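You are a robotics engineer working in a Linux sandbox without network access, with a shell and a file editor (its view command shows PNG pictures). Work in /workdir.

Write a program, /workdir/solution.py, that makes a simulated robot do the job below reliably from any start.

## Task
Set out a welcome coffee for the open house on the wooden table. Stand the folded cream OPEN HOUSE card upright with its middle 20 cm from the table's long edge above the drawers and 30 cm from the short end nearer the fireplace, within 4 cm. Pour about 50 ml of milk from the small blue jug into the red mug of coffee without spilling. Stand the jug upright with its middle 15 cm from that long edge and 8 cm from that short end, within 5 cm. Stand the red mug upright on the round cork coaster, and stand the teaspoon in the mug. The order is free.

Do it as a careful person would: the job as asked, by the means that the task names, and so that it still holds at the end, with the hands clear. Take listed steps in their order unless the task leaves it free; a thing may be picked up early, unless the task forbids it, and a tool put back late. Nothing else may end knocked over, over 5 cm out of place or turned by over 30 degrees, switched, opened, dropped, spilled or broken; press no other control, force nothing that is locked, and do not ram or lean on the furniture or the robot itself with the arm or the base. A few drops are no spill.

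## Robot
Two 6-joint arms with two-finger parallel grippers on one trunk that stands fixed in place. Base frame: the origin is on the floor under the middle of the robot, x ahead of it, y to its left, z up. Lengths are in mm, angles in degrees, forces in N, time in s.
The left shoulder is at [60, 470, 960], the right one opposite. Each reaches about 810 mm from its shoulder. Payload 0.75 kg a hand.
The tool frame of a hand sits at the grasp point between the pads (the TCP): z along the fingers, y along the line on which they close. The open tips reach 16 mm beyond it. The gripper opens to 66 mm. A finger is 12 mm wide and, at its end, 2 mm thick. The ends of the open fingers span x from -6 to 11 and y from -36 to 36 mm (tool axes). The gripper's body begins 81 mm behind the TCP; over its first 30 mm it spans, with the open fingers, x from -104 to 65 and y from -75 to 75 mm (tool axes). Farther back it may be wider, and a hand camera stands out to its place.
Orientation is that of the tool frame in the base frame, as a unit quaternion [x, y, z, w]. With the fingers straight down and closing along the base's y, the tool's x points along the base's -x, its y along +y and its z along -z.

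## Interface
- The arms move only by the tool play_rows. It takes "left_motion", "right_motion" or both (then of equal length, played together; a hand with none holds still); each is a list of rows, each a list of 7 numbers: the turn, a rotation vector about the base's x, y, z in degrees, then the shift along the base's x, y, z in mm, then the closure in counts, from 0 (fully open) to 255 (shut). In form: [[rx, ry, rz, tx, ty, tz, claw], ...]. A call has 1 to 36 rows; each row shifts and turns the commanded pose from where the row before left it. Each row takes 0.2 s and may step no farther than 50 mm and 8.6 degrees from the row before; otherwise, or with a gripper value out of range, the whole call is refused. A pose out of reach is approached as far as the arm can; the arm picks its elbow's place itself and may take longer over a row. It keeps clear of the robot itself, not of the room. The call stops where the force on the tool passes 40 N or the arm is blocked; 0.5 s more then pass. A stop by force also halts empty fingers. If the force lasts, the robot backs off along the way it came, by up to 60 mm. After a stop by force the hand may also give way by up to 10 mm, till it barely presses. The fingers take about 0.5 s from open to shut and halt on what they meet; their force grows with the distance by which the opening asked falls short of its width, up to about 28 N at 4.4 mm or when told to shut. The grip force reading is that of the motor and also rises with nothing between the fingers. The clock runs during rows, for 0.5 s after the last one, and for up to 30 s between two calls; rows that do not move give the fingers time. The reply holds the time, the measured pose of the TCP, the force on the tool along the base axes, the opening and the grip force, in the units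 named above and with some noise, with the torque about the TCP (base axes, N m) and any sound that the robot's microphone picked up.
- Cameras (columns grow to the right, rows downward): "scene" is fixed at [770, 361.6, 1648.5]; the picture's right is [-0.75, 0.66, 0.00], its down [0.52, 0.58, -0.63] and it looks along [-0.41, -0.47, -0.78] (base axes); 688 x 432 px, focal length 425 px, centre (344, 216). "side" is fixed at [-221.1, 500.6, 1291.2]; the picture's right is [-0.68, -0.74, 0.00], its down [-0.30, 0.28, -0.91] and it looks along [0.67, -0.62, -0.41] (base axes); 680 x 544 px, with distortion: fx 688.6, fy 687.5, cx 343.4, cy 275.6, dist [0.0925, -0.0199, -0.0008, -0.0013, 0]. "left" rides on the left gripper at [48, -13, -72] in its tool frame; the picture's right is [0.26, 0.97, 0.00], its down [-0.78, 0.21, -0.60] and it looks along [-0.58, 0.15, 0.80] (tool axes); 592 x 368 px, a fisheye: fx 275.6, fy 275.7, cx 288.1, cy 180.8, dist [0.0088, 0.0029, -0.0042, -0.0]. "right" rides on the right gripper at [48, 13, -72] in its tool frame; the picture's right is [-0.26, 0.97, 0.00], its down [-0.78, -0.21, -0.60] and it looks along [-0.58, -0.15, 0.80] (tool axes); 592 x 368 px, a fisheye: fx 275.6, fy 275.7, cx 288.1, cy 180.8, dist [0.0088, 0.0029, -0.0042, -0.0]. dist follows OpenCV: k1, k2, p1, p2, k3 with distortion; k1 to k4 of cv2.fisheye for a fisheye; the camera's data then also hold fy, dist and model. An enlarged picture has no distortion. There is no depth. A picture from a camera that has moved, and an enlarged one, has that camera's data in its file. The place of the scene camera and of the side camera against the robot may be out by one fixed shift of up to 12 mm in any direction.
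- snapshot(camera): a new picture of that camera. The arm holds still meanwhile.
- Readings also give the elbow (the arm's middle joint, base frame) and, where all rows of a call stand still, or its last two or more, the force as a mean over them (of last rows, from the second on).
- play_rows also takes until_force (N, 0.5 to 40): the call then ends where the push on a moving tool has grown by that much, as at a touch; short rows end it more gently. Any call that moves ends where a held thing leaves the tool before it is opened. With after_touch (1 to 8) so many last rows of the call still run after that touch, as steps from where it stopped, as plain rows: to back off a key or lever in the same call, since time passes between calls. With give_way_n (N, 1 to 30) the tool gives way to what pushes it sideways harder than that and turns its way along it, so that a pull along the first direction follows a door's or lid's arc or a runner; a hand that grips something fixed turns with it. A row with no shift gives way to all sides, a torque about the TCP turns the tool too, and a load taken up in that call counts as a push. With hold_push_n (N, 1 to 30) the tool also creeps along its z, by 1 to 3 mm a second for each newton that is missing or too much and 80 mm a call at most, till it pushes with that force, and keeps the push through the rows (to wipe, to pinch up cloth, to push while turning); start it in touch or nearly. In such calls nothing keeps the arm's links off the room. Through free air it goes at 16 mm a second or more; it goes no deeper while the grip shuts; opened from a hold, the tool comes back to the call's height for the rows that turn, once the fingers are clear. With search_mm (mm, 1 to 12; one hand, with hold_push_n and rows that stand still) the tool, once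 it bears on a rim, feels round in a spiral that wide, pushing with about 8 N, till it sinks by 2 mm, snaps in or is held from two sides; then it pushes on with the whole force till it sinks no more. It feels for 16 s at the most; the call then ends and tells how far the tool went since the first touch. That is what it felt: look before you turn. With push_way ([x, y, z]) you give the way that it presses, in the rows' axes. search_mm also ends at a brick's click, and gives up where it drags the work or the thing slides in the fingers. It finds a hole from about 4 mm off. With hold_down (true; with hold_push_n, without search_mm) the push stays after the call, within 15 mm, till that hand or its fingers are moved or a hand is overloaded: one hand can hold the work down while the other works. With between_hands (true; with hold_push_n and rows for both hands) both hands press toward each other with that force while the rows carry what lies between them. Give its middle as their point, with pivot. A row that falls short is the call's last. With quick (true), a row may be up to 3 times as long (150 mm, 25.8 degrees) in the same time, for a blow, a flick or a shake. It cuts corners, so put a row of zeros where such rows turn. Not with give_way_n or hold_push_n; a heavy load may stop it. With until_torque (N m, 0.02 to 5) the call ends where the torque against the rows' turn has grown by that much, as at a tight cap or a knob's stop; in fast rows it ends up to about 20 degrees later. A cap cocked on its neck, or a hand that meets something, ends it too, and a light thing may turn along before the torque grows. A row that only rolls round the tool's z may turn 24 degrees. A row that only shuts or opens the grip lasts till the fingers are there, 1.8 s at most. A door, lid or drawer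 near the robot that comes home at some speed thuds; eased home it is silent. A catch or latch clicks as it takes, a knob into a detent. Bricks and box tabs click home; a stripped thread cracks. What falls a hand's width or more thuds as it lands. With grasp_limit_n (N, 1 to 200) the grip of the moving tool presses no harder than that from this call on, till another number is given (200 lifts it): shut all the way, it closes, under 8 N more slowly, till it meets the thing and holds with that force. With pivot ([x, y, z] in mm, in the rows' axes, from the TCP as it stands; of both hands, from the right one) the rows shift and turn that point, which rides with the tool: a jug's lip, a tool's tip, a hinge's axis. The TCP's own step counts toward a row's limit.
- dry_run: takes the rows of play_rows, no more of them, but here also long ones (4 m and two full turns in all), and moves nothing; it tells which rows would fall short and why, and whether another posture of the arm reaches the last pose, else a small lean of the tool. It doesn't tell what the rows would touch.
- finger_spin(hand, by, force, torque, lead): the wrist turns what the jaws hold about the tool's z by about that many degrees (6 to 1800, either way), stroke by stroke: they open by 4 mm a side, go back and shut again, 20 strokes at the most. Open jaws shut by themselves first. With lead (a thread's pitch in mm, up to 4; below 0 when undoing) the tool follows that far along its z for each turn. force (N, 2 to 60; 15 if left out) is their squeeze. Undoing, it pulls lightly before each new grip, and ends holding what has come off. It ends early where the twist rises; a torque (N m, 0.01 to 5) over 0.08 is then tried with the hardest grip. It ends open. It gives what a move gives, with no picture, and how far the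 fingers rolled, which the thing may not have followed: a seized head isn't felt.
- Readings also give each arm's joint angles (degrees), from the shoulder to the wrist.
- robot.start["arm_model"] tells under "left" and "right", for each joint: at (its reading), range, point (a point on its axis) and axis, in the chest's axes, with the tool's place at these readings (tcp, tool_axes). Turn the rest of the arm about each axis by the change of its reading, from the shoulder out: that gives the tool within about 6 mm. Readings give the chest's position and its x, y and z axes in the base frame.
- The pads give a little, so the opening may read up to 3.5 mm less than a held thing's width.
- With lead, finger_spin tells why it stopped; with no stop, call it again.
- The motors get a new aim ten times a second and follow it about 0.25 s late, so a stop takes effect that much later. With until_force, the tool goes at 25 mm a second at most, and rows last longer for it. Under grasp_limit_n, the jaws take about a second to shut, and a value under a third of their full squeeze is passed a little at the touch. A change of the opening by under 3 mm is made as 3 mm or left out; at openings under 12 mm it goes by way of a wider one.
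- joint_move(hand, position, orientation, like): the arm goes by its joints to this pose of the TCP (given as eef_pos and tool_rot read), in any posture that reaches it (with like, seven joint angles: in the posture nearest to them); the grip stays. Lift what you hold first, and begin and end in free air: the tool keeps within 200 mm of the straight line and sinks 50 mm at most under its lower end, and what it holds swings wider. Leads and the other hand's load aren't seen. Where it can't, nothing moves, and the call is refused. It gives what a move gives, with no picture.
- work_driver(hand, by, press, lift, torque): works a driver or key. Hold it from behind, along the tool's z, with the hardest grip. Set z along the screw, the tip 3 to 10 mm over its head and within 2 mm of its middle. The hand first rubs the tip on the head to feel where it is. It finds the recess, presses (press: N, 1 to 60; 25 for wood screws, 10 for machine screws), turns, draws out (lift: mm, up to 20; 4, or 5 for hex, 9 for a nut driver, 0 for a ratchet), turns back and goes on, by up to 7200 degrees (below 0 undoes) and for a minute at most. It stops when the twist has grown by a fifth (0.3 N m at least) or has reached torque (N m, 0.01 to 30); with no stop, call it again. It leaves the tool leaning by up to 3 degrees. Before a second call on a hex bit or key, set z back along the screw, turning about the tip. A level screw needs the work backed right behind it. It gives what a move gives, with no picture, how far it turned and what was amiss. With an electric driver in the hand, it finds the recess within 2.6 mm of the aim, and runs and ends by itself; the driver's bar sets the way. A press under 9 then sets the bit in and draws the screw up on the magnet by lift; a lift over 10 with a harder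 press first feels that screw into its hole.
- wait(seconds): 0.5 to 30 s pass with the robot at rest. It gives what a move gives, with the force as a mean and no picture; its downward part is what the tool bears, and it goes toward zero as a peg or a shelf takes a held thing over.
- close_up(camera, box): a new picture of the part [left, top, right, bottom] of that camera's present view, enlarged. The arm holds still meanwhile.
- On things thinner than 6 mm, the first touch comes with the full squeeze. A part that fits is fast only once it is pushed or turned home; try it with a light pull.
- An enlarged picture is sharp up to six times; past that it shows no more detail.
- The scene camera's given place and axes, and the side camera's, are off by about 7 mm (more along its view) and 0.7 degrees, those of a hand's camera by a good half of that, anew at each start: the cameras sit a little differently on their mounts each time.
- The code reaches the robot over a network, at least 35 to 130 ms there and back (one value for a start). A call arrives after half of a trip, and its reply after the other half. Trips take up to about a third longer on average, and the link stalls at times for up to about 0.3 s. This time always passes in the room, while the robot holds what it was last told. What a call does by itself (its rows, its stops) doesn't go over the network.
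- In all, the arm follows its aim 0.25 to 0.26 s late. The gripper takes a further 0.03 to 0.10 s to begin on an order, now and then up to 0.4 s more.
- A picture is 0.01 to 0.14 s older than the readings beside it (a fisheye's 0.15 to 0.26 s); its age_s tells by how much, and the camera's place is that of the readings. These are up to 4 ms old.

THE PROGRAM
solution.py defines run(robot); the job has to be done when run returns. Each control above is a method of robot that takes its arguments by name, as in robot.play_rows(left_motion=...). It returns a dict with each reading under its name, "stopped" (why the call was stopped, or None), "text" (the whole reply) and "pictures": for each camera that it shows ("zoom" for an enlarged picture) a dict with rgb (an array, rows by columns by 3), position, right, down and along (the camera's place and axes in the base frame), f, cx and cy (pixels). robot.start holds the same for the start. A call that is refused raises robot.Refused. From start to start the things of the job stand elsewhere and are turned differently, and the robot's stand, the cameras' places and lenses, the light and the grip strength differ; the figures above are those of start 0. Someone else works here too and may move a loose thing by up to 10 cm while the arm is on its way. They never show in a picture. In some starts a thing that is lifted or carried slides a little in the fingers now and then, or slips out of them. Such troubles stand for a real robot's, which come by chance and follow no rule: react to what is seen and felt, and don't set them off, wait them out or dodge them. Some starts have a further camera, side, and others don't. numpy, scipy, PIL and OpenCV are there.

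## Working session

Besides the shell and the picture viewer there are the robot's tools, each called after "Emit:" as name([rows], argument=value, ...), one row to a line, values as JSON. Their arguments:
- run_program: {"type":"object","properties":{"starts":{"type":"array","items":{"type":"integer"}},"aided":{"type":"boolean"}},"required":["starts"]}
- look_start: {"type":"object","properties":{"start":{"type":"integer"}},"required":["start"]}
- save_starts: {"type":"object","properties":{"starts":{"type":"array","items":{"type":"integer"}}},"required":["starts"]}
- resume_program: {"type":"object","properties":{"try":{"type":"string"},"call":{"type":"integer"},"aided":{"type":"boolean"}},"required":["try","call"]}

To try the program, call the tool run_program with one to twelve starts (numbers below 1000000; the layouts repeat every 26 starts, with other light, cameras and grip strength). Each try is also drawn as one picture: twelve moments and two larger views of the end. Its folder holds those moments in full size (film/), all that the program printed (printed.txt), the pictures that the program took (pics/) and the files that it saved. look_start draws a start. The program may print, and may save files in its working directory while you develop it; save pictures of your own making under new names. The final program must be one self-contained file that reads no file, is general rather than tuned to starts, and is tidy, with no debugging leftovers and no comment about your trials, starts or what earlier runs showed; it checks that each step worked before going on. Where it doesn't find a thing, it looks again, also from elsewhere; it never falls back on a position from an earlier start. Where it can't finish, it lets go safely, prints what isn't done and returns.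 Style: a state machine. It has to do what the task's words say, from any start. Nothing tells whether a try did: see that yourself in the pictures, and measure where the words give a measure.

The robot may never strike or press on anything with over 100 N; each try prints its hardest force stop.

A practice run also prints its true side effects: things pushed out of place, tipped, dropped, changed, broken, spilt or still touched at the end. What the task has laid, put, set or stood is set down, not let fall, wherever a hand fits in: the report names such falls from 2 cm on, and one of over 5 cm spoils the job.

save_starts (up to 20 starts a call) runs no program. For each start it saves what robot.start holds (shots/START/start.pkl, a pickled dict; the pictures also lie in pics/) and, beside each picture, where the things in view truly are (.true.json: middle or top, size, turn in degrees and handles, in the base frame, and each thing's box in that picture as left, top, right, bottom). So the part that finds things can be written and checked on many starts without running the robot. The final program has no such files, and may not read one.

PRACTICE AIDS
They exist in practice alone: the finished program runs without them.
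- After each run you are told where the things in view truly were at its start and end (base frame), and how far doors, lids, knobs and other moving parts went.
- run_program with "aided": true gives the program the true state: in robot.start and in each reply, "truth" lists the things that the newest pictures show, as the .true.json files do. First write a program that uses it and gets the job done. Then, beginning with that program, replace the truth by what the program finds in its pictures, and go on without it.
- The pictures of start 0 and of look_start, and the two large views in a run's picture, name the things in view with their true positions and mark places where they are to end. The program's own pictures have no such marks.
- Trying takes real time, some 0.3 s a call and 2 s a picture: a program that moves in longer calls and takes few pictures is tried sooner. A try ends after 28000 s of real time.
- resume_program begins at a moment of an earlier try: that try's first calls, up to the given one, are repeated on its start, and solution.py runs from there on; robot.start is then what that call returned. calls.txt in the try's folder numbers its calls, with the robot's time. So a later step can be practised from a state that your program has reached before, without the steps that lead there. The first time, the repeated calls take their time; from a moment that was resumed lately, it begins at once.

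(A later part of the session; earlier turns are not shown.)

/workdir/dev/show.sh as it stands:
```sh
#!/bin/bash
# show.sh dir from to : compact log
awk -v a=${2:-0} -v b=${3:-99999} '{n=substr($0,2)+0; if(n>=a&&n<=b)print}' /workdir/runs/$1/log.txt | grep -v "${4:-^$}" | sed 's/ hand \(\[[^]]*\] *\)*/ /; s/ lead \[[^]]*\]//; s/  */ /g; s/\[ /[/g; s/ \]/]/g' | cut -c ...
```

Emit:
run_program(starts=[308,309,310,311,312,313,314,315,316,317,318,319])

```text
start 308: the program ran to its end; ended at 772 s after 608 calls; force stops 0; side effects: none; picture: runs/030_start308/film.png
truly, at the start (base frame, mm): open house sign middle [560.0, 47.0, 788.0], turned -157.0 degrees; milk jug middle [314.0, 233.0, 810.0], turned 73.0 degrees; mug middle [414.0, 107.0, 807.0], turned 59.0 degrees; coaster top [488.0, 233.0, 766.0], turned 45.0 degrees; teaspoon middle [467.0, 339.0, 767.0], turned 135.0 degrees; coffee mug top [405.0, 91.0, 767.0], turned 59.0 degrees; coaster middle [488.0, 233.0, 763.0], turned 45.0 degrees; sign-in sheet middle [639.0, 413.0, 763.0], its own corners [[464.0, 391.0, 763.0], [616.0, 238.0, 764.0], [814.0, 435.0, 764.0], [661.0, 588.0, 764.0]], 100% lying open; clipboard middle [651.0, 424.0, 769.0], turned 45.0 degrees
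truly, at the end (base frame, mm): open house sign middle [582.0, 153.0, 788.0], turned -164.0 degrees; milk jug middle [384.0, 267.0, 810.0], turned -134.0 degrees; mug middle [498.0, 247.0, 813.0], turned 61.0 degrees; coaster top [488.0, 233.0, 766.0], turned 45.0 degrees; teaspoon middle [500.0, 239.0, 832.0], turned -139.0 degrees; coffee mug top [490.0, 232.0, 773.0], turned 61.0 degrees
truly, parts that move: left table drawer slides from 0 (shut) to 330 (open) mm: 0 at the start, 0 to 0 on the way, 0 at the end; clipboard clip turns from -6 (shut) to 28 (open) degrees: -4.5 at the start, -4.5 to -4.5 on the way, -4.5 at the end; ink pad lid turns from 0 (shut) to 178 (open) degrees: 178 at the start, 178 to 178 on the way, 178 at the end; red zero key slides from 0 (shut) to 6 (open) mm: -0 at the start, -0 to -0 on the way, -0 at the end; left number wheel turns from 0 (shut) to 360 (open) degrees: 0 at the start, 0 to 0 on the way, 0 at the end; middle number wheel turns from 0 (shut) to 360 (open) degrees: 0 at the start, 0 to 0 on the way, 0 at the end; right number wheel turns from 0 (shut) to 360 (open) degrees: 0 at the start, 0 to 0 on the way, 0 at the end; count key slides from 0 (shut) to 6 (open) mm: -0 at the start, -0 to -0 on the way, -0 at the end
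The coffee is set out (51 ml of milk poured)

start 309: the program ran to its end; ended at 667 s after 536 calls; force stops 0; side effects: none; picture: runs/030_start309/film.png
truly, at the start (base frame, mm): open house sign middle [614.0, 80.0, 788.0], turned 120.0 degrees; milk jug middle [289.0, 284.0, 810.0], turned -51.0 degrees; mug middle [442.0, 84.0, 807.0], turned -13.0 degrees; coaster top [453.0, 269.0, 766.0], turned 45.0 degrees; teaspoon middle [431.0, 375.0, 767.0], turned 135.0 degrees; coffee mug top [424.0, 88.0, 767.0], turned -13.0 degrees; coaster middle [453.0, 269.0, 763.0], turned 45.0 degrees; sign-in sheet middle [603.0, 448.0, 763.0], its own corners [[428.0, 426.0, 763.0], [581.0, 273.0, 764.0], [778.0, 470.0, 764.0], [626.0, 623.0, 764.0]], 100% lying open; clipboard middle [615.0, 460.0, 769.0], turned 45.0 degrees
truly, at the end (base frame, mm): open house sign middle [546.0, 189.0, 788.0], turned 121.0 degrees; milk jug middle [354.0, 299.0, 810.0], turned -90.0 degrees; mug middle [468.0, 276.0, 813.0], turned 29.0 degrees; coaster top [453.0, 268.0, 766.0], turned 45.0 degrees; teaspoon middle [463.0, 274.0, 831.0], turned -151.0 degrees; coffee mug top [453.0, 268.0, 773.0], turned 29.0 degrees; sign-in sheet middle [603.0, 448.0, 763.0], its own corners [[428.0, 426.0, 763.0], [581.0, 273.0, 764.0], [778.0, 470.0, 764.0], [626.0, 623.0, 764.0]], 100% lying open; clipboard middle [615.0, 460.0, 769.0], turned 45.0 degrees; coaster middle [453.0, 268.0, 763.0], turned 45.0 degrees
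truly, parts that move: left table drawer slides from 0 (shut) to 330 (open) mm: 0 at the start, 0 to 0 on the way, 0 at the end; clipboard clip turns from -6 (shut) to 28 (open) degrees: -4.5 at the start, -4.5 to -4.5 on the way, -4.5 at the end; ink pad lid turns from 0 (shut) to 178 (open) degrees: 178 at the start, 178 to 178 on the way, 178 at the end; red zero key slides from 0 (shut) to 6 (open) mm: -0 at the start, -0 to -0 on the way, -0 at the end; tens wheel turns from -10 (shut) to 334 (open) degrees: -0 at the start, -0 to -0 on the way, -0 at the end; count key slides from 0 (shut) to 6 (open) mm: -0 at the start, -0 to -0 on the way, -0 at the end; ones wheel turns from -10 (shut) to 334 (open) degrees: -0 at the start, -0 to -0 on the way, -0 at the end
The coffee is set out (50 ml of milk poured)

start 310: the program ran to its end; ended at 759 s after 591 calls; force stops 0; side effects: none; picture: runs/030_start310/film.png
truly, at the start (base frame, mm): open house sign middle [461.0, 15.0, 788.0], turned 57.0 degrees; milk jug middle [310.0, 197.0, 810.0], turned 45.0 degrees; mug middle [383.0, 112.0, 807.0], turned 135.0 degrees; coaster top [453.0, 198.0, 766.0], turned 45.0 degrees; teaspoon middle [431.0, 304.0, 767.0], turned 135.0 degrees; coffee mug top [396.0, 99.0, 767.0], turned 135.0 degrees; coaster middle [453.0, 198.0, 763.0], turned 45.0 degrees; sign-in sheet middle [603.0, 377.0, 763.0], its own corners [[428.0, 355.0, 763.0], [581.0, 202.0, 764.0], [779.0, 399.0, 764.0], [626.0, 552.0, 764.0]], 100% lying open; clipboard middle [615.0, 389.0, 769.0], turned 45.0 degrees
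truly, at the end (base frame, mm): open house sign middle [548.0, 119.0, 788.0], turned 121.0 degrees; milk jug middle [355.0, 226.0, 810.0], turned -105.0 degrees; mug middle [476.0, 256.0, 813.0], turned 76.0 degrees; coaster top [472.0, 238.0, 766.0], turned 54.0 degrees; teaspoon middle [463.0, 240.0, 830.0], turned -16.0 degrees; coffee mug top [472.0, 239.0, 773.0], turned 76.0 degrees; sign-in sheet middle [604.0, 379.0, 763.0], its own corners [[429.0, 358.0, 763.0], [581.0, 204.0, 764.0], [779.0, 400.0, 764.0], [627.0, 554.0, 764.0]], 100% lying open
truly, parts that move: clipboard clip turns from -6 (shut) to 28 (open) degrees: -4.5 at the start, -4.7 to -4.5 on the way, -4.7 at the end; left table drawer slides from 0 (shut) to 330 (open) mm: 0 at the start, 0 to 0 on the way, 0 at the end; ink pad lid turns from 0 (shut) to 178 (open) degrees: 178 at the start, 178 to 178 on the way, 178 at the end; red zero key slides from 0 (shut) to 6 (open) mm: -0 at the start, -0 to -0 on the way, -0 at the end; count key slides from 0 (shut) to 6 (open) mm: -0 at the start, -0 to -0 on the way, -0 at the end; ones wheel turns from -10 (shut) to 334 (open) degrees: -0 at the start, -0 to -0 on the way, -0 at the end
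carry: the left arm was stopped: stopped in row 12 (left hand): the held thing left the tool; the commanded pose is now the measured one
lift: the left arm was stopped: stopped in row 4 (left hand): the held thing left the tool; the commanded pose is now the measured one
The coffee is set out (51 ml of milk poured)

start 311: the program ran to its end; ended at 701 s after 552 calls; force stops 0; side effects: none; picture: runs/030_start311/film.png
truly, at the start (base frame, mm): open house sign middle [441.0, 32.0, 788.0], turned -133.0 degrees; milk jug middle [257.0, 207.0, 810.0], turned 45.0 degrees; mug middle [383.0, 112.0, 807.0], turned 135.0 degrees; coaster top [453.0, 198.0, 766.0], turned 45.0 degrees; teaspoon middle [431.0, 304.0, 767.0], turned 135.0 degrees; coffee mug top [396.0, 99.0, 767.0], turned 135.0 degrees; coaster middle [453.0, 198.0, 763.0], turned 45.0 degrees
truly, at the end (base frame, mm): open house sign middle [545.0, 119.0, 788.0], turned 179.0 degrees; milk jug middle [354.0, 230.0, 810.0], turned -106.0 degrees; mug middle [463.0, 214.0, 813.0], turned 60.0 degrees; coaster top [453.0, 198.0, 766.0], turned 45.0 degrees; teaspoon middle [442.0, 206.0, 833.0], turned -32.0 degrees; coffee mug top [454.0, 198.0, 773.0], turned 60.0 degrees; sign-in sheet middle [603.0, 377.0, 763.0], its own corners [[428.0, 355.0, 763.0], [581.0, 202.0, 764.0], [778.0, 399.0, 764.0], [626.0, 552.0, 764.0]], 100% lying open; clipboard middle [615.0, 389.0, 769.0], turned 45.0 degrees
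truly, parts that move: clipboard clip turns from -6 (shut) to 28 (open) degrees: -4.5 at the start, -4.5 to -4.5 on the way, -4.5 at the end; left table drawer slides from 0 (shut) to 330 (open) mm: 0 at the start, 0 to 0 on the way, 0 at the end; ink pad lid turns from 0 (shut) to 178 (open) degrees: 178 at the start, 178 to 178 on the way, 178 at the end; red zero key slides from 0 (shut) to 6 (open) mm: -0 at the start, -0 to -0 on the way, -0 at the end; tens wheel turns from -10 (shut) to 334 (open) degrees: -0 at the start, -0 to -0 on the way, -0 at the end; count key slides from 0 (shut) to 6 (open) mm: -0 at the start, -0 to -0 on the way, -0 at the end; ones wheel turns from -10 (shut) to 334 (open) degrees: -0 at the start, -0 to -0 on the way, -0 at the end
lift: the left arm was stopped: stopped in row 8 (left hand): the held thing left the tool; the commanded pose is now the measured one
lift: the left arm was stopped: stopped in row 7 (left hand): the held thing left the tool; the commanded pose is now the measured one
The coffee is set out (49 ml of milk poured)

start 312: the program ran to its end; ended at 1223 s after 915 calls; force stops 3, the hardest at 40 N; side effects: none; picture: runs/030_start312/film.png
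truly, at the start (base frame, mm): open house sign middle [566.0, -91.0, 788.0], turned 117.0 degrees; milk jug middle [381.0, 126.0, 810.0], turned 45.0 degrees; mug middle [454.0, 41.0, 807.0], turned 135.0 degrees; coaster top [523.0, 127.0, 766.0], turned 45.0 degrees; teaspoon middle [502.0, 233.0, 767.0], turned 135.0 degrees; coffee mug top [467.0, 28.0, 767.0], turned 135.0 degrees; coaster middle [523.0, 127.0, 763.0], turned 45.0 degrees
truly, at the end (base frame, mm): open house sign middle [581.0, -82.0, 788.0], turned 117.0 degrees; milk jug middle [420.0, 158.0, 810.0], turned -120.0 degrees; mug middle [517.0, 141.0, 813.0], turned 120.0 degrees; coaster top [525.0, 128.0, 766.0], turned 44.0 degrees; teaspoon middle [535.0, 120.0, 830.0], turned 179.0 degrees; coffee mug top [526.0, 126.0, 773.0], turned 120.0 degrees
truly, parts that move: clipboard clip turns from -6 (shut) to 28 (open) degrees: -4.5 at the start, -4.5 to -4.5 on the way, -4.5 at the end; left table drawer slides from 0 (shut) to 330 (open) mm: 0 at the start, 0 to 0 on the way, 0 at the end; ink pad lid turns from 0 (shut) to 178 (open) degrees: 178 at the start, 178 to 178 on the way, 178 at the end; red zero key slides from 0 (shut) to 6 (open) mm: -0 at the start, -0 to -0 on the way, -0 at the end; count key slides from 0 (shut) to 6 (open) mm: -0 at the start, -0 to -0 on the way, -0 at the end; tens wheel turns from -10 (shut) to 334 (open) degrees: -0 at the start, -0 to -0 on the way, -0 at the end; ones wheel turns from -10 (shut) to 334 (open) degrees: -0 at the start, -0 to -0 on the way, -0 at the end
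carry: the left arm was stopped: stopped in row 3 (left hand): the force on the tool passed its limit at 40 N (the readings are from after the stop); the commanded pose is now the measured one
carry: the left arm was stopped: stopped in row 3 (left hand): the force on the tool passed its limit at 40 N (the readings are from after the stop); the commanded pose is now the measured one
carry: the left arm was stopped: stopped in row 4 (left hand): the force on the tool passed its limit at 40 N (the readings are from after the stop); the commanded pose is now the measured one
lift: the right arm was stopped: stopped in row 7 (right hand): the held thing left the tool; the commanded pose is now the measured one
no way is found to move the card
Not done: the card does not stand at its place (52 ml of milk poured)

start 313: the program ran to its end; ended at 779 s after 620 calls; force stops 0; side effects: none; picture: runs/030_start313/film.png
truly, at the start (base frame, mm): open house sign middle [521.0, -9.0, 788.0], turned -14.0 degrees; milk jug middle [257.0, 185.0, 810.0], turned 131.0 degrees; mug middle [388.0, 71.0, 807.0], turned 53.0 degrees; coaster top [453.0, 198.0, 766.0], turned 45.0 degrees; teaspoon middle [431.0, 304.0, 767.0], turned 135.0 degrees; coffee mug top [378.0, 57.0, 767.0], turned 53.0 degrees; coaster middle [453.0, 198.0, 763.0], turned 45.0 degrees
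truly, at the end (base frame, mm): open house sign middle [549.0, 118.0, 788.0], turned 14.0 degrees; milk jug middle [348.0, 231.0, 810.0], turned -135.0 degrees; mug middle [463.0, 212.0, 813.0], turned 59.0 degrees; coaster top [453.0, 198.0, 766.0], turned 45.0 degrees; teaspoon middle [461.0, 202.0, 830.0], turned -136.0 degrees; coffee mug top [454.0, 197.0, 773.0], turned 59.0 degrees
truly, parts that move: left table drawer slides from 0 (shut) to 330 (open) mm: 0 at the start, 0 to 0 on the way, 0 at the end; clipboard clip turns from -6 (shut) to 28 (open) degrees: -4.5 at the start, -4.5 to -4.5 on the way, -4.5 at the end; red zero key slides from 0 (shut) to 6 (open) mm: -0 at the start, -0 to -0 on the way, -0 at the end; count key slides from 0 (shut) to 6 (open) mm: -0 at the start, -0 to -0 on the way, -0 at the end; tens wheel turns from -10 (shut) to 334 (open) degrees: -0 at the start, -0 to -0 on the way, -0 at the end; ones wheel turns from -10 (shut) to 334 (open) degrees: -0 at the start, -0 to -0 on the way, -0 at the end; ink pad lid turns from 0 (shut) to 178 (open) degrees: 178 at the start, 178 to 178 on the way, 178 at the end; left number wheel turns from 0 (shut) to 360 (open) degrees: 0 at the start, 0 to 0 on the way, 0 at the end
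The coffee is set out (51 ml of milk poured)

start 314: the program ran to its end; ended at 723 s after 584 calls; force stops 0; side effects: none; picture: runs/030_start314/film.png
truly, at the start (base frame, mm): open house sign middle [468.0, 35.0, 788.0], turned 46.0 degrees; milk jug middle [345.0, 232.0, 810.0], turned 45.0 degrees; mug middle [401.0, 114.0, 807.0], turned 52.0 degrees; coaster top [488.0, 233.0, 766.0], turned 45.0 degrees; teaspoon middle [467.0, 339.0, 767.0], turned 135.0 degrees; coffee mug top [390.0, 100.0, 767.0], turned 52.0 degrees; coaster middle [488.0, 233.0, 763.0], turned 45.0 degrees
truly, at the end (base frame, mm): open house sign middle [580.0, 155.0, 788.0], turned 15.0 degrees; milk jug middle [384.0, 265.0, 810.0], turned -120.0 degrees; mug middle [503.0, 241.0, 813.0], turned 30.0 degrees; coaster top [488.0, 233.0, 766.0], turned 45.0 degrees; teaspoon middle [500.0, 231.0, 831.0], turned -147.0 degrees; coffee mug top [487.0, 232.0, 773.0], turned 30.0 degrees
truly, parts that move: left table drawer slides from 0 (shut) to 330 (open) mm: 0 at the start, 0 to 0 on the way, 0 at the end; clipboard clip turns from -6 (shut) to 28 (open) degrees: -4.5 at the start, -4.5 to -4.5 on the way, -4.5 at the end; ink pad lid turns from 0 (shut) to 178 (open) degrees: 178 at the start, 178 to 178 on the way, 178 at the end; red zero key slides from 0 (shut) to 6 (open) mm: -0 at the start, -0 to -0 on the way, -0 at the end; count key slides from 0 (shut) to 6 (open) mm: -0 at the start, -0 to -0 on the way, -0 at the end
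The coffee is set out (49 ml of milk poured)

start 315: the program ran to its end; ended at 589 s after 473 calls; force stops 0; side effects: none; picture: runs/030_start315/film.png
truly, at the start (base frame, mm): open house sign middle [478.0, -54.0, 788.0], turned 140.0 degrees; milk jug middle [269.0, 179.0, 810.0], turned -141.0 degrees; mug middle [380.0, 108.0, 807.0], turned -48.0 degrees; coaster top [453.0, 198.0, 766.0], turned 45.0 degrees; teaspoon middle [431.0, 304.0, 767.0], turned 135.0 degrees; coffee mug top [368.0, 121.0, 767.0], turned -48.0 degrees; coaster middle [453.0, 198.0, 763.0], turned 45.0 degrees; sign-in sheet middle [603.0, 377.0, 763.0], its own corners [[428.0, 355.0, 763.0], [581.0, 202.0, 764.0], [778.0, 399.0, 764.0], [626.0, 552.0, 764.0]], 100% lying open; clipboard middle [615.0, 389.0, 769.0], turned 45.0 degrees; clipboard clip middle [705.0, 479.0, 775.0], turned to -4.5 degrees (shut -6.0, open 28.0)
truly, at the end (base frame, mm): open house sign middle [549.0, 117.0, 788.0], turned 120.0 degrees; milk jug middle [351.0, 230.0, 810.0], turned -120.0 degrees; mug middle [472.0, 200.0, 813.0], turned 15.0 degrees; coaster top [453.0, 198.0, 766.0], turned 45.0 degrees; teaspoon middle [467.0, 195.0, 832.0], turned 175.0 degrees; coffee mug top [455.0, 195.0, 773.0], turned 15.0 degrees
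truly, parts that move: clipboard clip turns from -6 (shut) to 28 (open) degrees: -4.5 at the start, -4.5 to -4.5 on the way, -4.5 at the end; left table drawer slides from 0 (shut) to 330 (open) mm: 0 at the start, 0 to 0 on the way, 0 at the end; ink pad lid turns from 0 (shut) to 178 (open) degrees: 178 at the start, 178 to 178 on the way, 178 at the end; red zero key slides from 0 (shut) to 6 (open) mm: -0 at the start, -0 to -0 on the way, -0 at the end; count key slides from 0 (shut) to 6 (open) mm: -0 at the start, -0 to -0 on the way, -0 at the end; tens wheel turns from -10 (shut) to 334 (open) degrees: -0 at the start, -0 to -0 on the way, -0 at the end; ones wheel turns from -10 (shut) to 334 (open) degrees: -0 at the start, -0 to -0 on the way, -0 at the end
The coffee is set out (52 ml of milk poured)

start 316: the program ran to its end; ended at 686 s after 551 calls; force stops 0; side effects: none; picture: runs/030_start316/film.png
truly, at the start (base frame, mm): open house sign middle [551.0, -50.0, 788.0], turned 2.0 degrees; milk jug middle [267.0, 143.0, 810.0], turned 59.0 degrees; mug middle [355.0, 35.0, 807.0], turned 49.0 degrees; coaster top [453.0, 127.0, 766.0], turned 45.0 degrees; teaspoon middle [431.0, 233.0, 767.0], turned 135.0 degrees; coffee mug top [343.0, 22.0, 767.0], turned 49.0 degrees; coaster middle [453.0, 127.0, 763.0], turned 45.0 degrees; sign-in sheet middle [603.0, 307.0, 763.0], its own corners [[428.0, 285.0, 763.0], [581.0, 132.0, 764.0], [778.0, 329.0, 764.0], [626.0, 482.0, 764.0]], 100% lying open; clipboard middle [615.0, 318.0, 769.0], turned 45.0 degrees
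truly, at the end (base frame, mm): open house sign middle [547.0, 38.0, 788.0], turned 31.0 degrees; milk jug middle [350.0, 161.0, 810.0], turned -120.0 degrees; mug middle [467.0, 139.0, 813.0], turned 46.0 degrees; coaster top [453.0, 127.0, 766.0], turned 45.0 degrees; teaspoon middle [465.0, 130.0, 831.0], turned -165.0 degrees; coffee mug top [455.0, 127.0, 773.0], turned 46.0 degrees
truly, parts that move: clipboard clip turns from -6 (shut) to 28 (open) degrees: -4.5 at the start, -4.5 to -4.5 on the way, -4.5 at the end; red zero key slides from 0 (shut) to 6 (open) mm: -0 at the start, -0 to -0 on the way, -0 at the end; count key slides from 0 (shut) to 6 (open) mm: -0 at the start, -0 to -0 on the way, -0 at the end; left table drawer slides from 0 (shut) to 330 (open) mm: 0 at the start, 0 to 0 on the way, 0 at the end; tens wheel turns from -10 (shut) to 334 (open) degrees: -0 at the start, -0 to -0 on the way, -0 at the end; ink pad lid turns from 0 (shut) to 178 (open) degrees: 178 at the start, 178 to 178 on the way, 178 at the end; ones wheel turns from -10 (shut) to 334 (open) degrees: -0 at the start, -0 to -0 on the way, -0 at the end
things are not where they were
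carry: the right arm was stopped: stopped in row 9 (right hand): the held thing left the tool; the commanded pose is now the measured one
The coffee is set out (51 ml of milk poured)

start 317: the program ran to its end; ended at 748 s after 594 calls; force stops 0; side effects: none; picture: runs/030_start317/film.png
truly, at the start (base frame, mm): open house sign middle [533.0, -60.0, 788.0], turned 23.0 degrees; milk jug middle [310.0, 197.0, 810.0], turned 45.0 degrees; mug middle [392.0, 75.0, 807.0], turned -48.0 degrees; coaster top [453.0, 198.0, 766.0], turned 45.0 degrees; teaspoon middle [431.0, 304.0, 767.0], turned 135.0 degrees; coffee mug top [380.0, 88.0, 767.0], turned -48.0 degrees; coaster middle [453.0, 198.0, 763.0], turned 45.0 degrees
truly, at the end (base frame, mm): open house sign middle [547.0, 119.0, 788.0], turned 105.0 degrees; milk jug middle [352.0, 231.0, 810.0], turned -105.0 degrees; mug middle [471.0, 199.0, 813.0], turned 1.0 degrees; coaster top [453.0, 197.0, 766.0], turned 45.0 degrees; teaspoon middle [463.0, 205.0, 831.0], turned -150.0 degrees; coffee mug top [453.0, 199.0, 773.0], turned 1.0 degrees
truly, parts that move: left table drawer slides from 0 (shut) to 330 (open) mm: 0 at the start, 0 to 0 on the way, 0 at the end; clipboard clip turns from -6 (shut) to 28 (open) degrees: -4.5 at the start, -4.5 to -4.5 on the way, -4.5 at the end; ink pad lid turns from 0 (shut) to 178 (open) degrees: 178 at the start, 178 to 178 on the way, 178 at the end; red zero key slides from 0 (shut) to 6 (open) mm: -0 at the start, -0 to -0 on the way, -0 at the end; tens wheel turns from -10 (shut) to 334 (open) degrees: -0 at the start, -0 to -0 on the way, -0 at the end; count key slides from 0 (shut) to 6 (open) mm: -0 at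 the start, -0 to -0 on the way, -0 at the end; ones wheel turns from -10 (shut) to 334 (open) degrees: -0 at the start, -0 to -0 on the way, -0 at the end; left number wheel turns from 0 (shut) to 360 (open) degrees: 0 at the start, 0 to 0 on the way, 0 at the end
The coffee is set out (48 ml of milk poured)

start 318: the program ran to its end; ended at 627 s after 518 calls; force stops 0; side effects: none; picture: runs/030_start318/film.png
truly, at the start (base frame, mm): open house sign middle [548.0, 5.0, 788.0], turned 120.0 degrees; milk jug middle [287.0, 227.0, 810.0], turned 59.0 degrees; mug middle [348.0, 101.0, 807.0], turned -37.0 degrees; coaster top [453.0, 198.0, 766.0], turned 45.0 degrees; teaspoon middle [431.0, 304.0, 767.0], turned 135.0 degrees; coffee mug top [334.0, 112.0, 767.0], turned -37.0 degrees; coaster middle [453.0, 198.0, 763.0], turned 45.0 degrees
truly, at the end (base frame, mm): open house sign middle [549.0, 118.0, 788.0], turned 120.0 degrees; host's table top [1004.0, -57.0, 760.0], turned 45.0 degrees; milk jug middle [349.0, 231.0, 810.0], turned -135.0 degrees; mug middle [473.0, 197.0, 813.0], turned 0.0 degrees; coaster top [453.0, 198.0, 766.0], turned 45.0 degrees; teaspoon middle [465.0, 202.0, 831.0], turned -160.0 degrees; coffee mug top [455.0, 197.0, 773.0], turned 0.0 degrees; sign-in sheet middle [603.0, 377.0, 763.0], its own corners [[428.0, 355.0, 763.0], [581.0, 202.0, 764.0], [779.0, 399.0, 764.0], [626.0, 552.0, 764.0]], 100% lying open
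truly, parts that move: left table drawer slides from 0 (shut) to 330 (open) mm: 0 at the start, 0 to 0 on the way, 0 at the end; clipboard clip turns from -6 (shut) to 28 (open) degrees: -4.5 at the start, -4.5 to -4.5 on the way, -4.5 at the end; ink pad lid turns from 0 (shut) to 178 (open) degrees: 178 at the start, 178 to 178 on the way, 178 at the end; red zero key slides from 0 (shut) to 6 (open) mm: -0 at the start, -0 to -0 on the way, -0 at the end; count key slides from 0 (shut) to 6 (open) mm: -0 at the start, -0 to -0 on the way, -0 at the end
The coffee is set out (52 ml of milk poured)

start 319: the program ran to its end; ended at 714 s after 619 calls; force stops 0; side effects: none; picture: runs/030_start319/film.png
truly, at the start (base frame, mm): open house sign middle [383.0, -368.0, 788.0], turned 159.0 degrees; milk jug middle [313.0, -42.0, 810.0], turned -3.0 degrees; mug middle [314.0, -205.0, 807.0], turned -102.0 degrees; coaster top [460.0, -180.0, 766.0], turned 0.0 degrees; teaspoon middle [520.0, -90.0, 767.0], turned 90.0 degrees; coffee mug top [318.0, -187.0, 767.0], turned -102.0 degrees; coaster middle [460.0, -180.0, 763.0], turned 0.0 degrees
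truly, at the end (base frame, mm): open house sign middle [474.0, -302.0, 788.0], turned 165.0 degrees; milk jug middle [413.0, -78.0, 810.0], turned 150.0 degrees; mug middle [457.0, -197.0, 813.0], turned -105.0 degrees; coaster top [462.0, -180.0, 766.0], turned 0.0 degrees; teaspoon middle [464.0, -189.0, 830.0], turned 95.0 degrees; coffee mug top [462.0, -179.0, 773.0], turned -105.0 degrees; red zero key middle [569.0, -559.0, 783.0], slid to -0.0 (shut 0.0, open 6.0); count key middle [569.0, -592.0, 783.0], slid to -0.0 (shut 0.0, open 6.0); tens wheel middle [611.0, -572.0, 792.0], turned to -0.0 degrees (shut -10.0, open 334.0); ones wheel middle [611.0, -587.0, 792.0], turned to -0.0 degrees (shut -10.0, open 334.0); visitor counter middle [592.0, -580.0, 785.0], turned 0.0 degrees; pen middle [630.0, -495.0, 765.0], turned 4.0 degrees; visitor card middle [600.0, -390.0, 760.0], its own corners [[562.0, -327.0, 760.0], [562.0, -454.0, 760.0], [638.0, -454.0, 760.0], [638.0, -327.0, 760.0]], 100% lying open
truly, parts that move: count key slides from 0 (shut) to 6 (open) mm: -0 at the start, -0 to -0 on the way, -0 at the end; red zero key slides from 0 (shut) to 6 (open) mm: -0 at the start, -0 to -0 on the way, -0 at the end; tens wheel turns from -10 (shut) to 334 (open) degrees: -0 at the start, -0 to -0 on the way, -0 at the end; ones wheel turns from -10 (shut) to 334 (open) degrees: -0 at the start, -0 to -0 on the way, -0 at the end; left number wheel turns from 0 (shut) to 360 (open) degrees: 0 at the start, 0 to 0 on the way, 0 at the end; middle number wheel turns from 0 (shut) to 360 (open) degrees: 0 at the start, 0 to 0 on the way, 0 at the end; right number wheel turns from 0 (shut) to 360 (open) degrees: 0 at the start, 0 to 0 on the way, 0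 at the end; clipboard clip turns from -6 (shut) to 28 (open) degrees: -4.5 at the start, -4.5 to -4.5 on the way, -4.5 at the end
the mug has slid in the fingers
The coffee is set out (50 ml of milk poured)
```

```bash
cd /workdir; dev/show.sh 030_start310 95 330 'fit\|go [0-9]* calls\|obs [lr]* *$\|== \(recover\|inspect\|choose\|grasp\|lift\)\|TROUBLE\|dipped' | sed 's/ cpu [0-9]*//; s/; the commanded.*//' | cut -c1-150
```

```text
[97 191] obs l 
[109 207] fingers (0, 200) -> 8.0
[120 217] obs l HELD spoon slid [-0.2 -1.1 -0.9 -1.1 -0.3 0.4] lean 1.4 low 16.8 w 8.0 tips 1.6 
[120 217] == carry spoon
[126 227] obs l HELD spoon slid [-5.4 1.4 -1.9 -0.3 1.4 0.6] lean 61.9 low 119.2 w 8.0 tips 3.0 
[126 227] == lower spoon
[137 241] obs l HELD spoon slid [-1.3 -0.6 -0.1 -0.1 1.1 0.3] lean 65.4 low 1.3 w 8.0 tips 2.6 
[137 241] == release spoon
[138 244] fingers (23, 200) -> 23.0
[138 244] == withdraw spoon
[143 247] obs l 
[147 257] obs 
[147 257] errand mug left aside_aim lean 0 at [-15.7 -33.7 90.] leeway 25 move 388 14 s
[147 257] == approach mug
[148 274] fingers (26,) -> 26.2
[153 279] obs l 
[163 289] obs l 
[171 296] obs l 
[172 299] fingers (0, 200) -> 3.8
[179 304] seek mug False 0.82 -> 0.82 [0. 0. 0. 0. 0. 0.] lean 3.5 z 3.1
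[179 304] obs l HELD mug slid [0. 0. 0. 0. 0. -0.] lean 2.1 low 17.5 w 3.5 tips 1.1 
[179 304] == carry mug
[180 311] REPLY play_rows stopped in row 12 (left hand): the held thing left the tool
[180 311] == release mug
[182 313] fingers (26, 200) -> 25.9
[182 313] == withdraw mug
[189 317] seek coaster True 0.09 -> 0.96 [0.1 -0. 0.1 26. 26. 0.3] lean 0.0 z 0.0
[191 317] seek mug True 0.04 -> 1.08 [0. -0. 15.1 -14. -42. -6.] lean 0.0 z 0.0
[193 317] obs l 
[196 326] obs 
[196 326] errand mug left aim lean 0 at [9.6 -35.9 90.] leeway 34 move 5 14 s
[196 326] == approach mug
[197 342] fingers (26,) -> 25.9
[202 346] obs l 
[216 361] obs l 
[230 376] obs l 
[240 390] fingers (0, 200) -> 4.8
[247 396] obs l HELD mug slid [0.7 0.3 -0.7 0.7 -0.8 -0.4] lean 1.6 low 20.3 w 4.8 tips 0.5 
[247 396] == carry mug
[254 404] obs l HELD mug slid [-0.5 -0.3 -0.7 -0.7 0.7 -0.1] lean 1.3 low 22.4 w 4.8 tips 0.8 
[260 411] obs l HELD mug slid [0.2 0.1 1.2 0.1 -0.2 0.2] lean 0.2 low 27.2 w 4.8 tips 1.0 
[260 411] == lower mug
[274 426] obs l HELD mug slid [0. 0.1 -0.1 0.2 -0.1 0.1] lean 0.3 low 7.0 w 4.8 tips 0.9 
[274 426] == release mug
[275 429] fingers (26, 200) -> 25.9
[275 429] == withdraw mug
[280 432] obs l 
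[283 438] obs 
[283 438] errand card left aim lean 25 at [1.1 4.5 49.5] leeway 24 move 8 1 s
[283 438] == approach card
[284 441] fingers (40,) -> 40.0
[289 449] obs l 
[296 455] obs l 
[304 463] obs l 
[305 466] fingers (0, 7) -> 18.2
[306 468] REPLY play_rows stopped in row 4 (left hand): the held thing left the tool
[311 470] obs l HELD card slid [-1.2 -0.4 1.2 1.4 2. 3.] lean 17.9 low 3.4 w 13.1 tips 4.6 
[311 470] == carry card
[320 480] obs l HELD card slid [-1.3 0.2 0.4 0.7 -0.2 1.8] lean 10.9 low 18.4 w 13.1 tips 6.5 
[326 487] obs l HELD card slid [1. 0.4 0. -0.1 -0.1 0.8] lean 0.9 low 20.2 w 12.8 tips 7.1 
[326 487] == lower card
```

```bash
cd /workdir && dev/show.sh 030_start310 160 181 'TROUBLE\|dipped' | cut -c1-150; python -c "
import cv2,numpy as np
ims=[cv2.imread('runs/030_start310/v%03d.jpg'%k) for k in (171,179,193)]
w=max(i.shape[1] for i in ims)
cv2.imwrite('/tmp/a.png',np.vstack([np.pad(i,((0,0),(0,w-i.shape[1]),(0,0))) for i in ims]))"
```

```text
[163 289] fit car+:0.3/0.3,2.0/2.0,0.4/0.5,2.0/2.0 coa+:2.1/2.2 jug+:0.9/1.0,2.0/2.0 mug+:1.5/1.7,1.2/1.3,0.3/0.3
[163 289] obs l 
[167 296] go 4 calls, off [0.1 -0.1 0.1 0.9 0.4 0.3]
[171 296] fit car+:0.3/0.3,2.0/2.0,0.3/0.4,2.0/2.0 coa+:2.1/2.2 jug+:0.8/0.9,2.0/2.0 mug+:1.2/1.4,0.9/1.0,0.1/0.1
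[171 296] obs l 
[171 296] == grasp mug cpu 80
[172 299] fingers (0, 200) -> 3.8
[172 299] == lift mug cpu 80
[175 303] go 3 calls, off [0. -0.1 -0. 0.4 0.1 -1.]
[179 304] fit car+:0.0/0.0,2.0/2.0,0.0/0.0,2.0/2.0 coa+:2.1/2.2 jug+:0.8/1.0,2.0/2.0 mug!:1.2/1.7,0.6/1.1,0.0/0.3
[179 304] seek mug False 0.82 -> 0.82 [0. 0. 0. 0. 0. 0.] lean 3.5 z 3.1
[179 304] obs l HELD mug slid [0. 0. 0. 0. 0. -0.] lean 2.1 low 17.5 w 3.5 tips 1.1 
[179 304] == carry mug cpu 81
[180 311] REPLY play_rows stopped in row 12 (left hand): the held thing left the tool; the commanded pose is now the measured one [] 
[180 311] == recover mug cpu 83
[180 311] == release mug cpu 83
```

View /tmp/a.png

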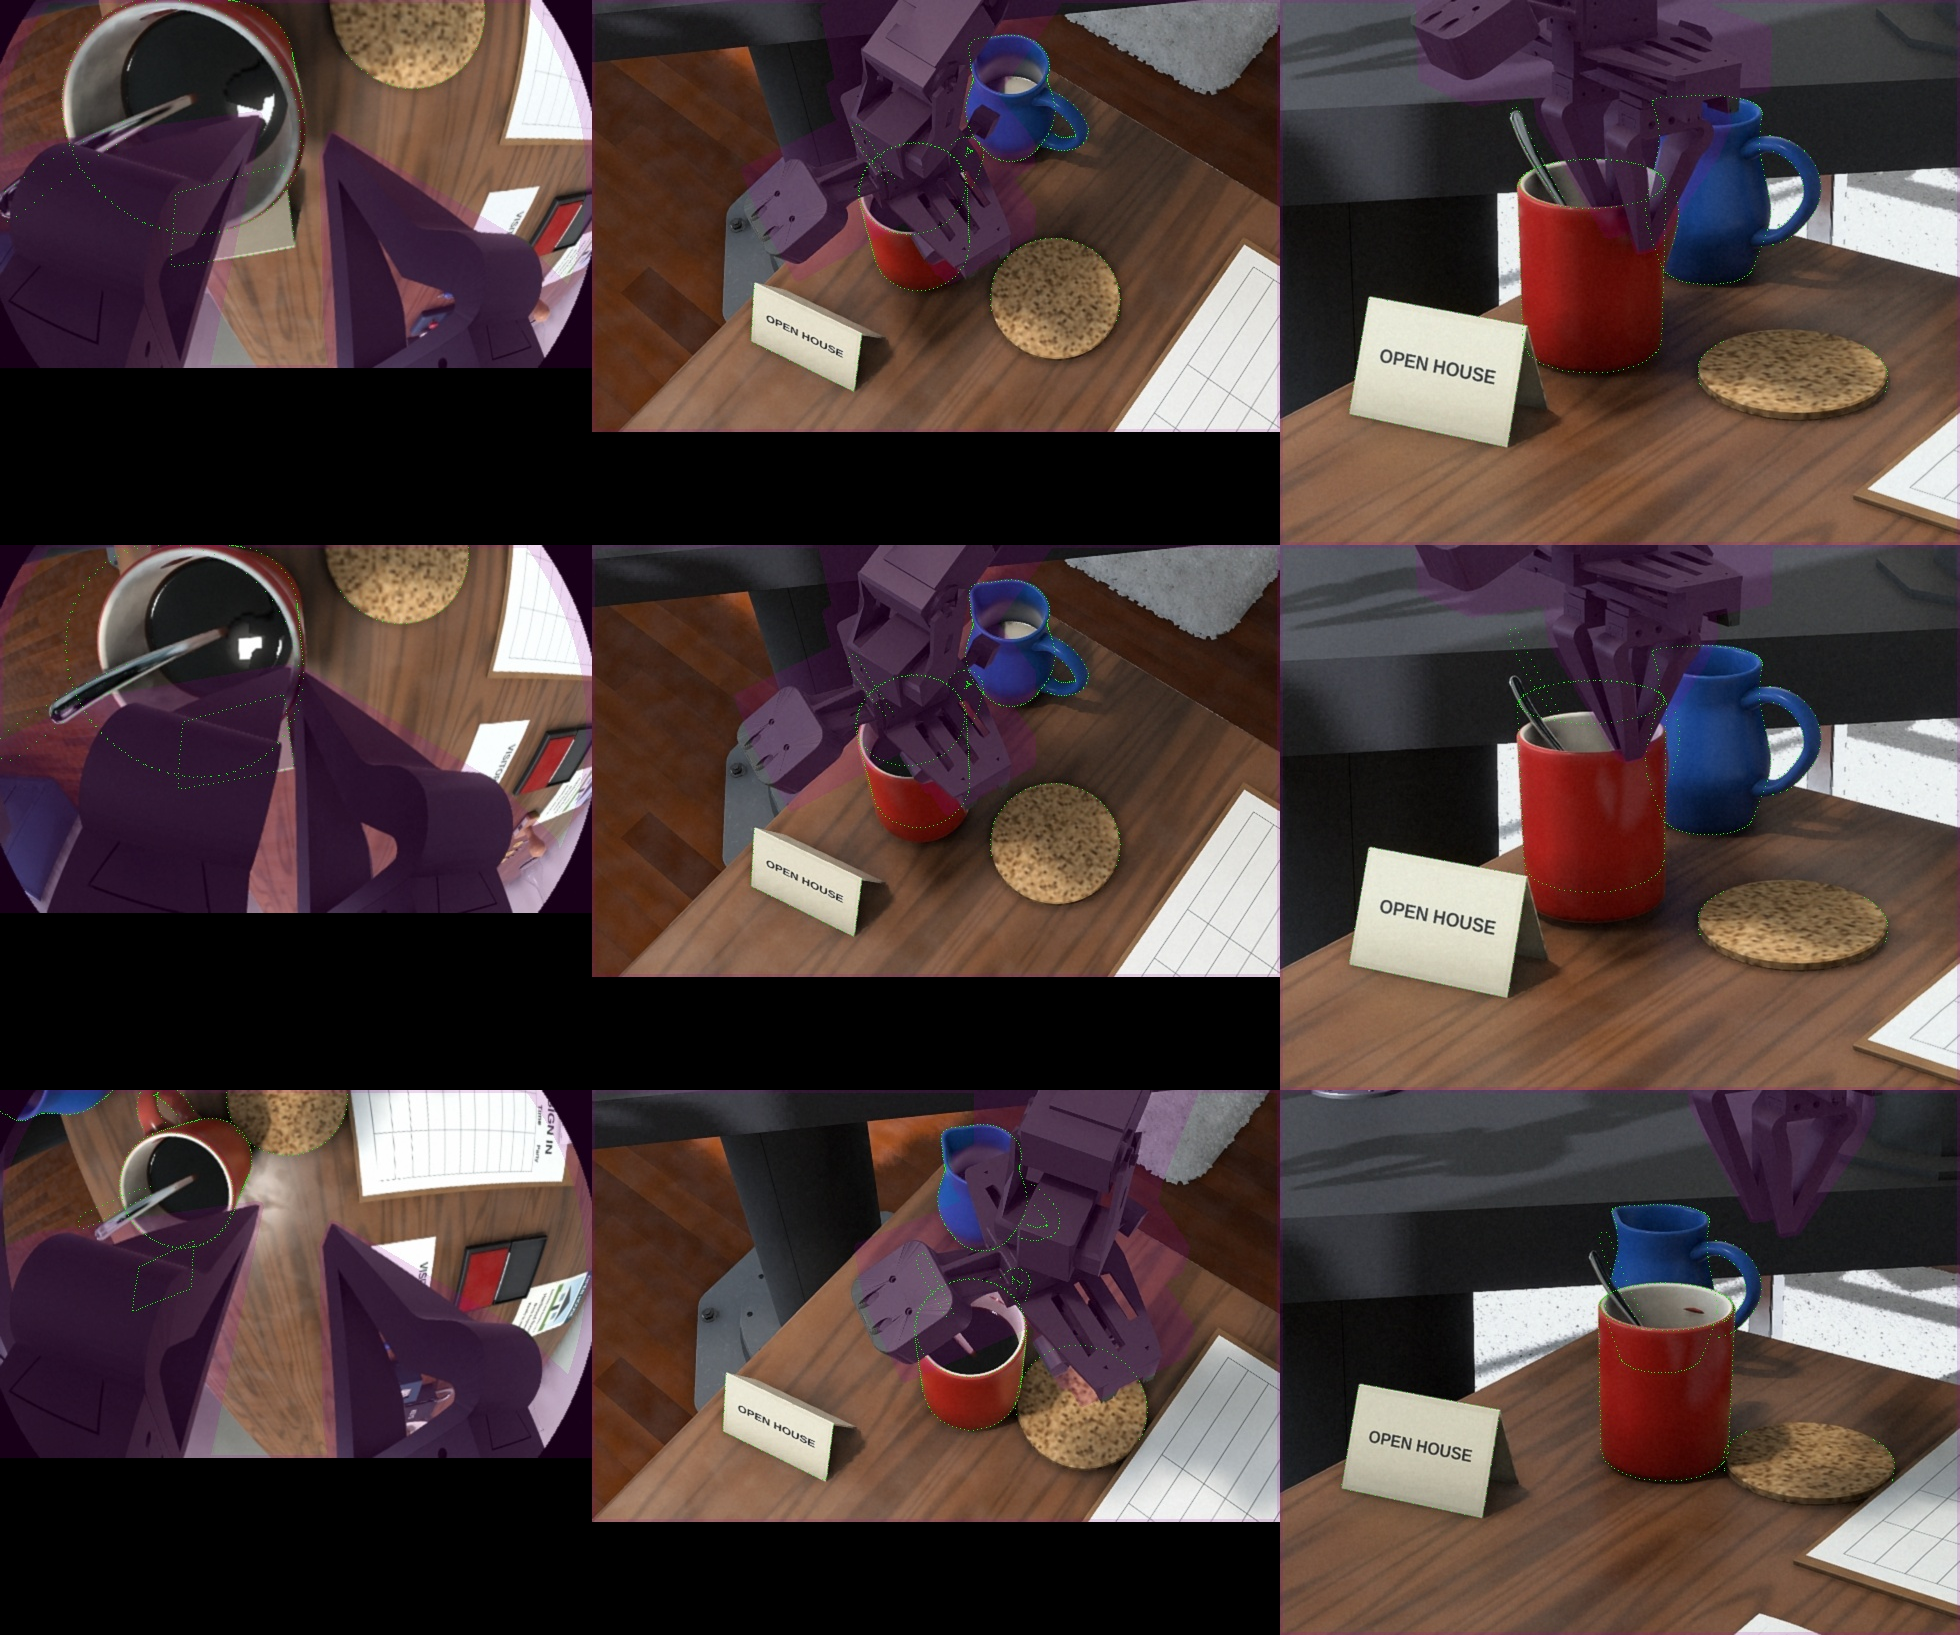

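```bash
cd /workdir && dev/show.sh 030_start312 90 999 'fit\|go [0-9]* calls\|obs [lr]* *$\|== \(recover\|inspect\|choose\|grasp\|lift\|pour\|approach\|withdraw\|release\|carry\)\|TROUBLE\|dipped\|level\|HELD jug\|fingers (2\|fingers (4' | sed 's/ cpu [0-9]*//; s/; the commanded.*//; s/slid \[[^]]*\]//; s/(the readings.*//' | cut -c1-150
```

```text
[97 214] obs l 
[105 226] fingers (0, 200) -> 8.2
[111 230] obs l HELD spoon  lean 1.4 low 18.5 w 8.2 tips 2.0 
[119 251] obs l HELD spoon  lean 62.6 low 110.6 w 8.2 tips 4.3 
[119 251] == lower spoon
[129 263] obs l HELD spoon  lean 64.6 low 3.2 w 8.2 tips 2.2 
[135 269] obs l 
[139 280] obs 
[139 280] errand mug left aside_aim lean 15 at [27.3 25.4 88.6] leeway 17 move 436 16 s
[145 305] obs l 
[157 317] obs l 
[171 332] obs l 
[175 338] fingers (0, 200) -> 5.4
[187 350] obs l HELD mug  lean 2.9 low 16.5 w 5.4 tips 0.5 
[194 358] obs l HELD mug  lean 1.4 low 18.6 w 5.4 tips 0.5 
[201 364] obs l HELD mug  lean 0.2 low 19.6 w 5.4 tips 0.6 
[201 364] == lower mug
[215 380] obs l HELD mug  lean 0.2 low 1.0 w 5.4 tips 0.5 
[221 386] obs l 
[224 391] obs 
[224 391] errand mug left aim lean 30 at [-0.2 37. 89.5] leeway 27 move 8 15 s
[230 414] obs l 
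[243 427] obs l 
[250 434] obs l 
[254 440] fingers (0, 200) -> 5.1
[262 446] obs l HELD mug  lean 2.3 low 19.5 w 5.1 tips 1.7 
[266 454] REPLY play_rows stopped in row 3 (left hand): the force on the tool passed its limit at 40 N 
[271 456] obs l HELD mug  lean 0.7 low 17.2 w 5.1 tips 1.8 
[272 458] REPLY play_rows stopped in row 3 (left hand): the force on the tool passed its limit at 40 N 
[277 460] obs l HELD mug  lean 1.9 low 6.1 w 5.1 tips 1.7 
[283 466] obs l 
[286 471] obs 
[286 471] errand mug left aside_aim lean 30 at [27.9 24.9 86.3] leeway 22 move 437 12 s
[292 491] obs l 
[299 497] obs l 
[313 512] obs l 
[316 518] fingers (0, 200) -> 7.1
[331 533] obs l HELD mug  lean 0.9 low 22.3 w 6.8 tips 3.2 
[338 540] obs l HELD mug  lean 0.7 low 22.0 w 6.8 tips 2.9 
[352 555] obs l HELD mug  lean 0.5 low 21.4 w 6.8 tips 2.9 
[352 555] == lower mug
[363 567] obs l HELD mug  lean 0.4 low 1.2 w 6.8 tips 2.8 
[369 573] obs l 
[372 578] obs 
[372 578] errand mug left aim lean 30 at [-0.2 37. 89.5] leeway 24 move 8 11 s
[378 597] obs l 
[385 603] obs l 
[392 610] obs l 
[396 616] fingers (0, 200) -> 5.4
[410 630] obs l HELD mug  lean 4.1 low 17.1 w 5.1 tips 2.2 
[416 636] obs l HELD mug  lean 2.2 low 20.9 w 5.1 tips 2.2 
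[417 638] REPLY play_rows stopped in row 4 (left hand): the force on the tool passed its limit at 40 N 
[422 640] obs l HELD mug  lean 1.0 low 8.1 w 5.1 tips 2.1 
[429 647] obs l HELD mug  lean 1.5 low 23.6 w 5.1 tips 1.9 
[438 655] obs l HELD mug  lean 0.5 low 24.2 w 5.1 tips 2.1 
[438 655] == lower mug
[450 668] obs l HELD mug  lean 1.2 low 6.7 w 5.1 tips 2.2 
[456 674] obs l 
[459 679] obs 
[459 679] errand mug left aside_aim lean 15 at [-1.6 37. 90.3] leeway 22 move 436 14 s
[465 700] obs l 
[472 707] obs l 
[481 716] obs l 
[482 718] fingers (0, 200) -> 4.4
[489 723] obs l HELD mug  lean 3.2 low 25.5 w 4.4 tips 0.8 
[499 735] obs l HELD mug  lean 2.0 low 22.9 w 4.4 tips 0.8 
[506 742] obs l HELD mug  lean 0.3 low 19.7 w 4.4 tips 0.9 
[506 742] == lower mug
[520 758] obs l HELD mug  lean 0.2 low 0.5 w 4.4 tips 0.9 
[526 764] obs l 
[529 768] obs 
[529 768] errand card right aside_aim lean 34 at [-4.7 4.3 48.9] leeway 11 move 63 15 s
[535 794] obs r 
[550 809] obs r 
[563 823] obs r 
[570 834] fingers (0, 7) -> 19.7
[571 836] REPLY play_rows stopped in row 7 (right hand): the held thing left the tool
[578 843] obs r 
[581 851] obs 
[581 851] errand mug left aim lean 15 at [27.3 25.4 88.6] leeway 43 move 8 16 s
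[587 873] obs l 
[595 880] obs l 
[609 895] obs l 
[610 898] fingers (0, 200) -> 5.4
[617 903] obs l HELD mug  lean 2.9 low 17.7 w 5.4 tips 1.3 
[625 912] obs l HELD mug  lean 1.5 low 23.5 w 5.4 tips 1.7 
[632 919] obs l HELD mug  lean 0.3 low 27.0 w 5.4 tips 1.6 
[632 919] == lower mug
[642 929] obs l HELD mug  lean 0.7 low 6.2 w 5.4 tips 1.4 
[648 936] obs l 
[651 940] obs 
[651 940] errand jug left aim lean 10 at [19. -21.4 89.2] leeway 22 move 24 10 s
[651 940] == post_lookout jug
[656 958] obs r 
[665 966] obs l 
[679 980] obs l 
[692 994] obs l 
[693 996] fingers (0, 200) -> 4.4
[861 1156] == straighten jug
[894 1194] == lower jug
[911 1210] obs l 
[915 1222] obs 
[915 1222] == finish
[915 1222] == report
[915 1222] END poured 51.7 card[85. 365.8] coaster[193.3 178.6] jug[157.5 78.3] mug[192.7 180.5] spoon[193.1 181.]
```

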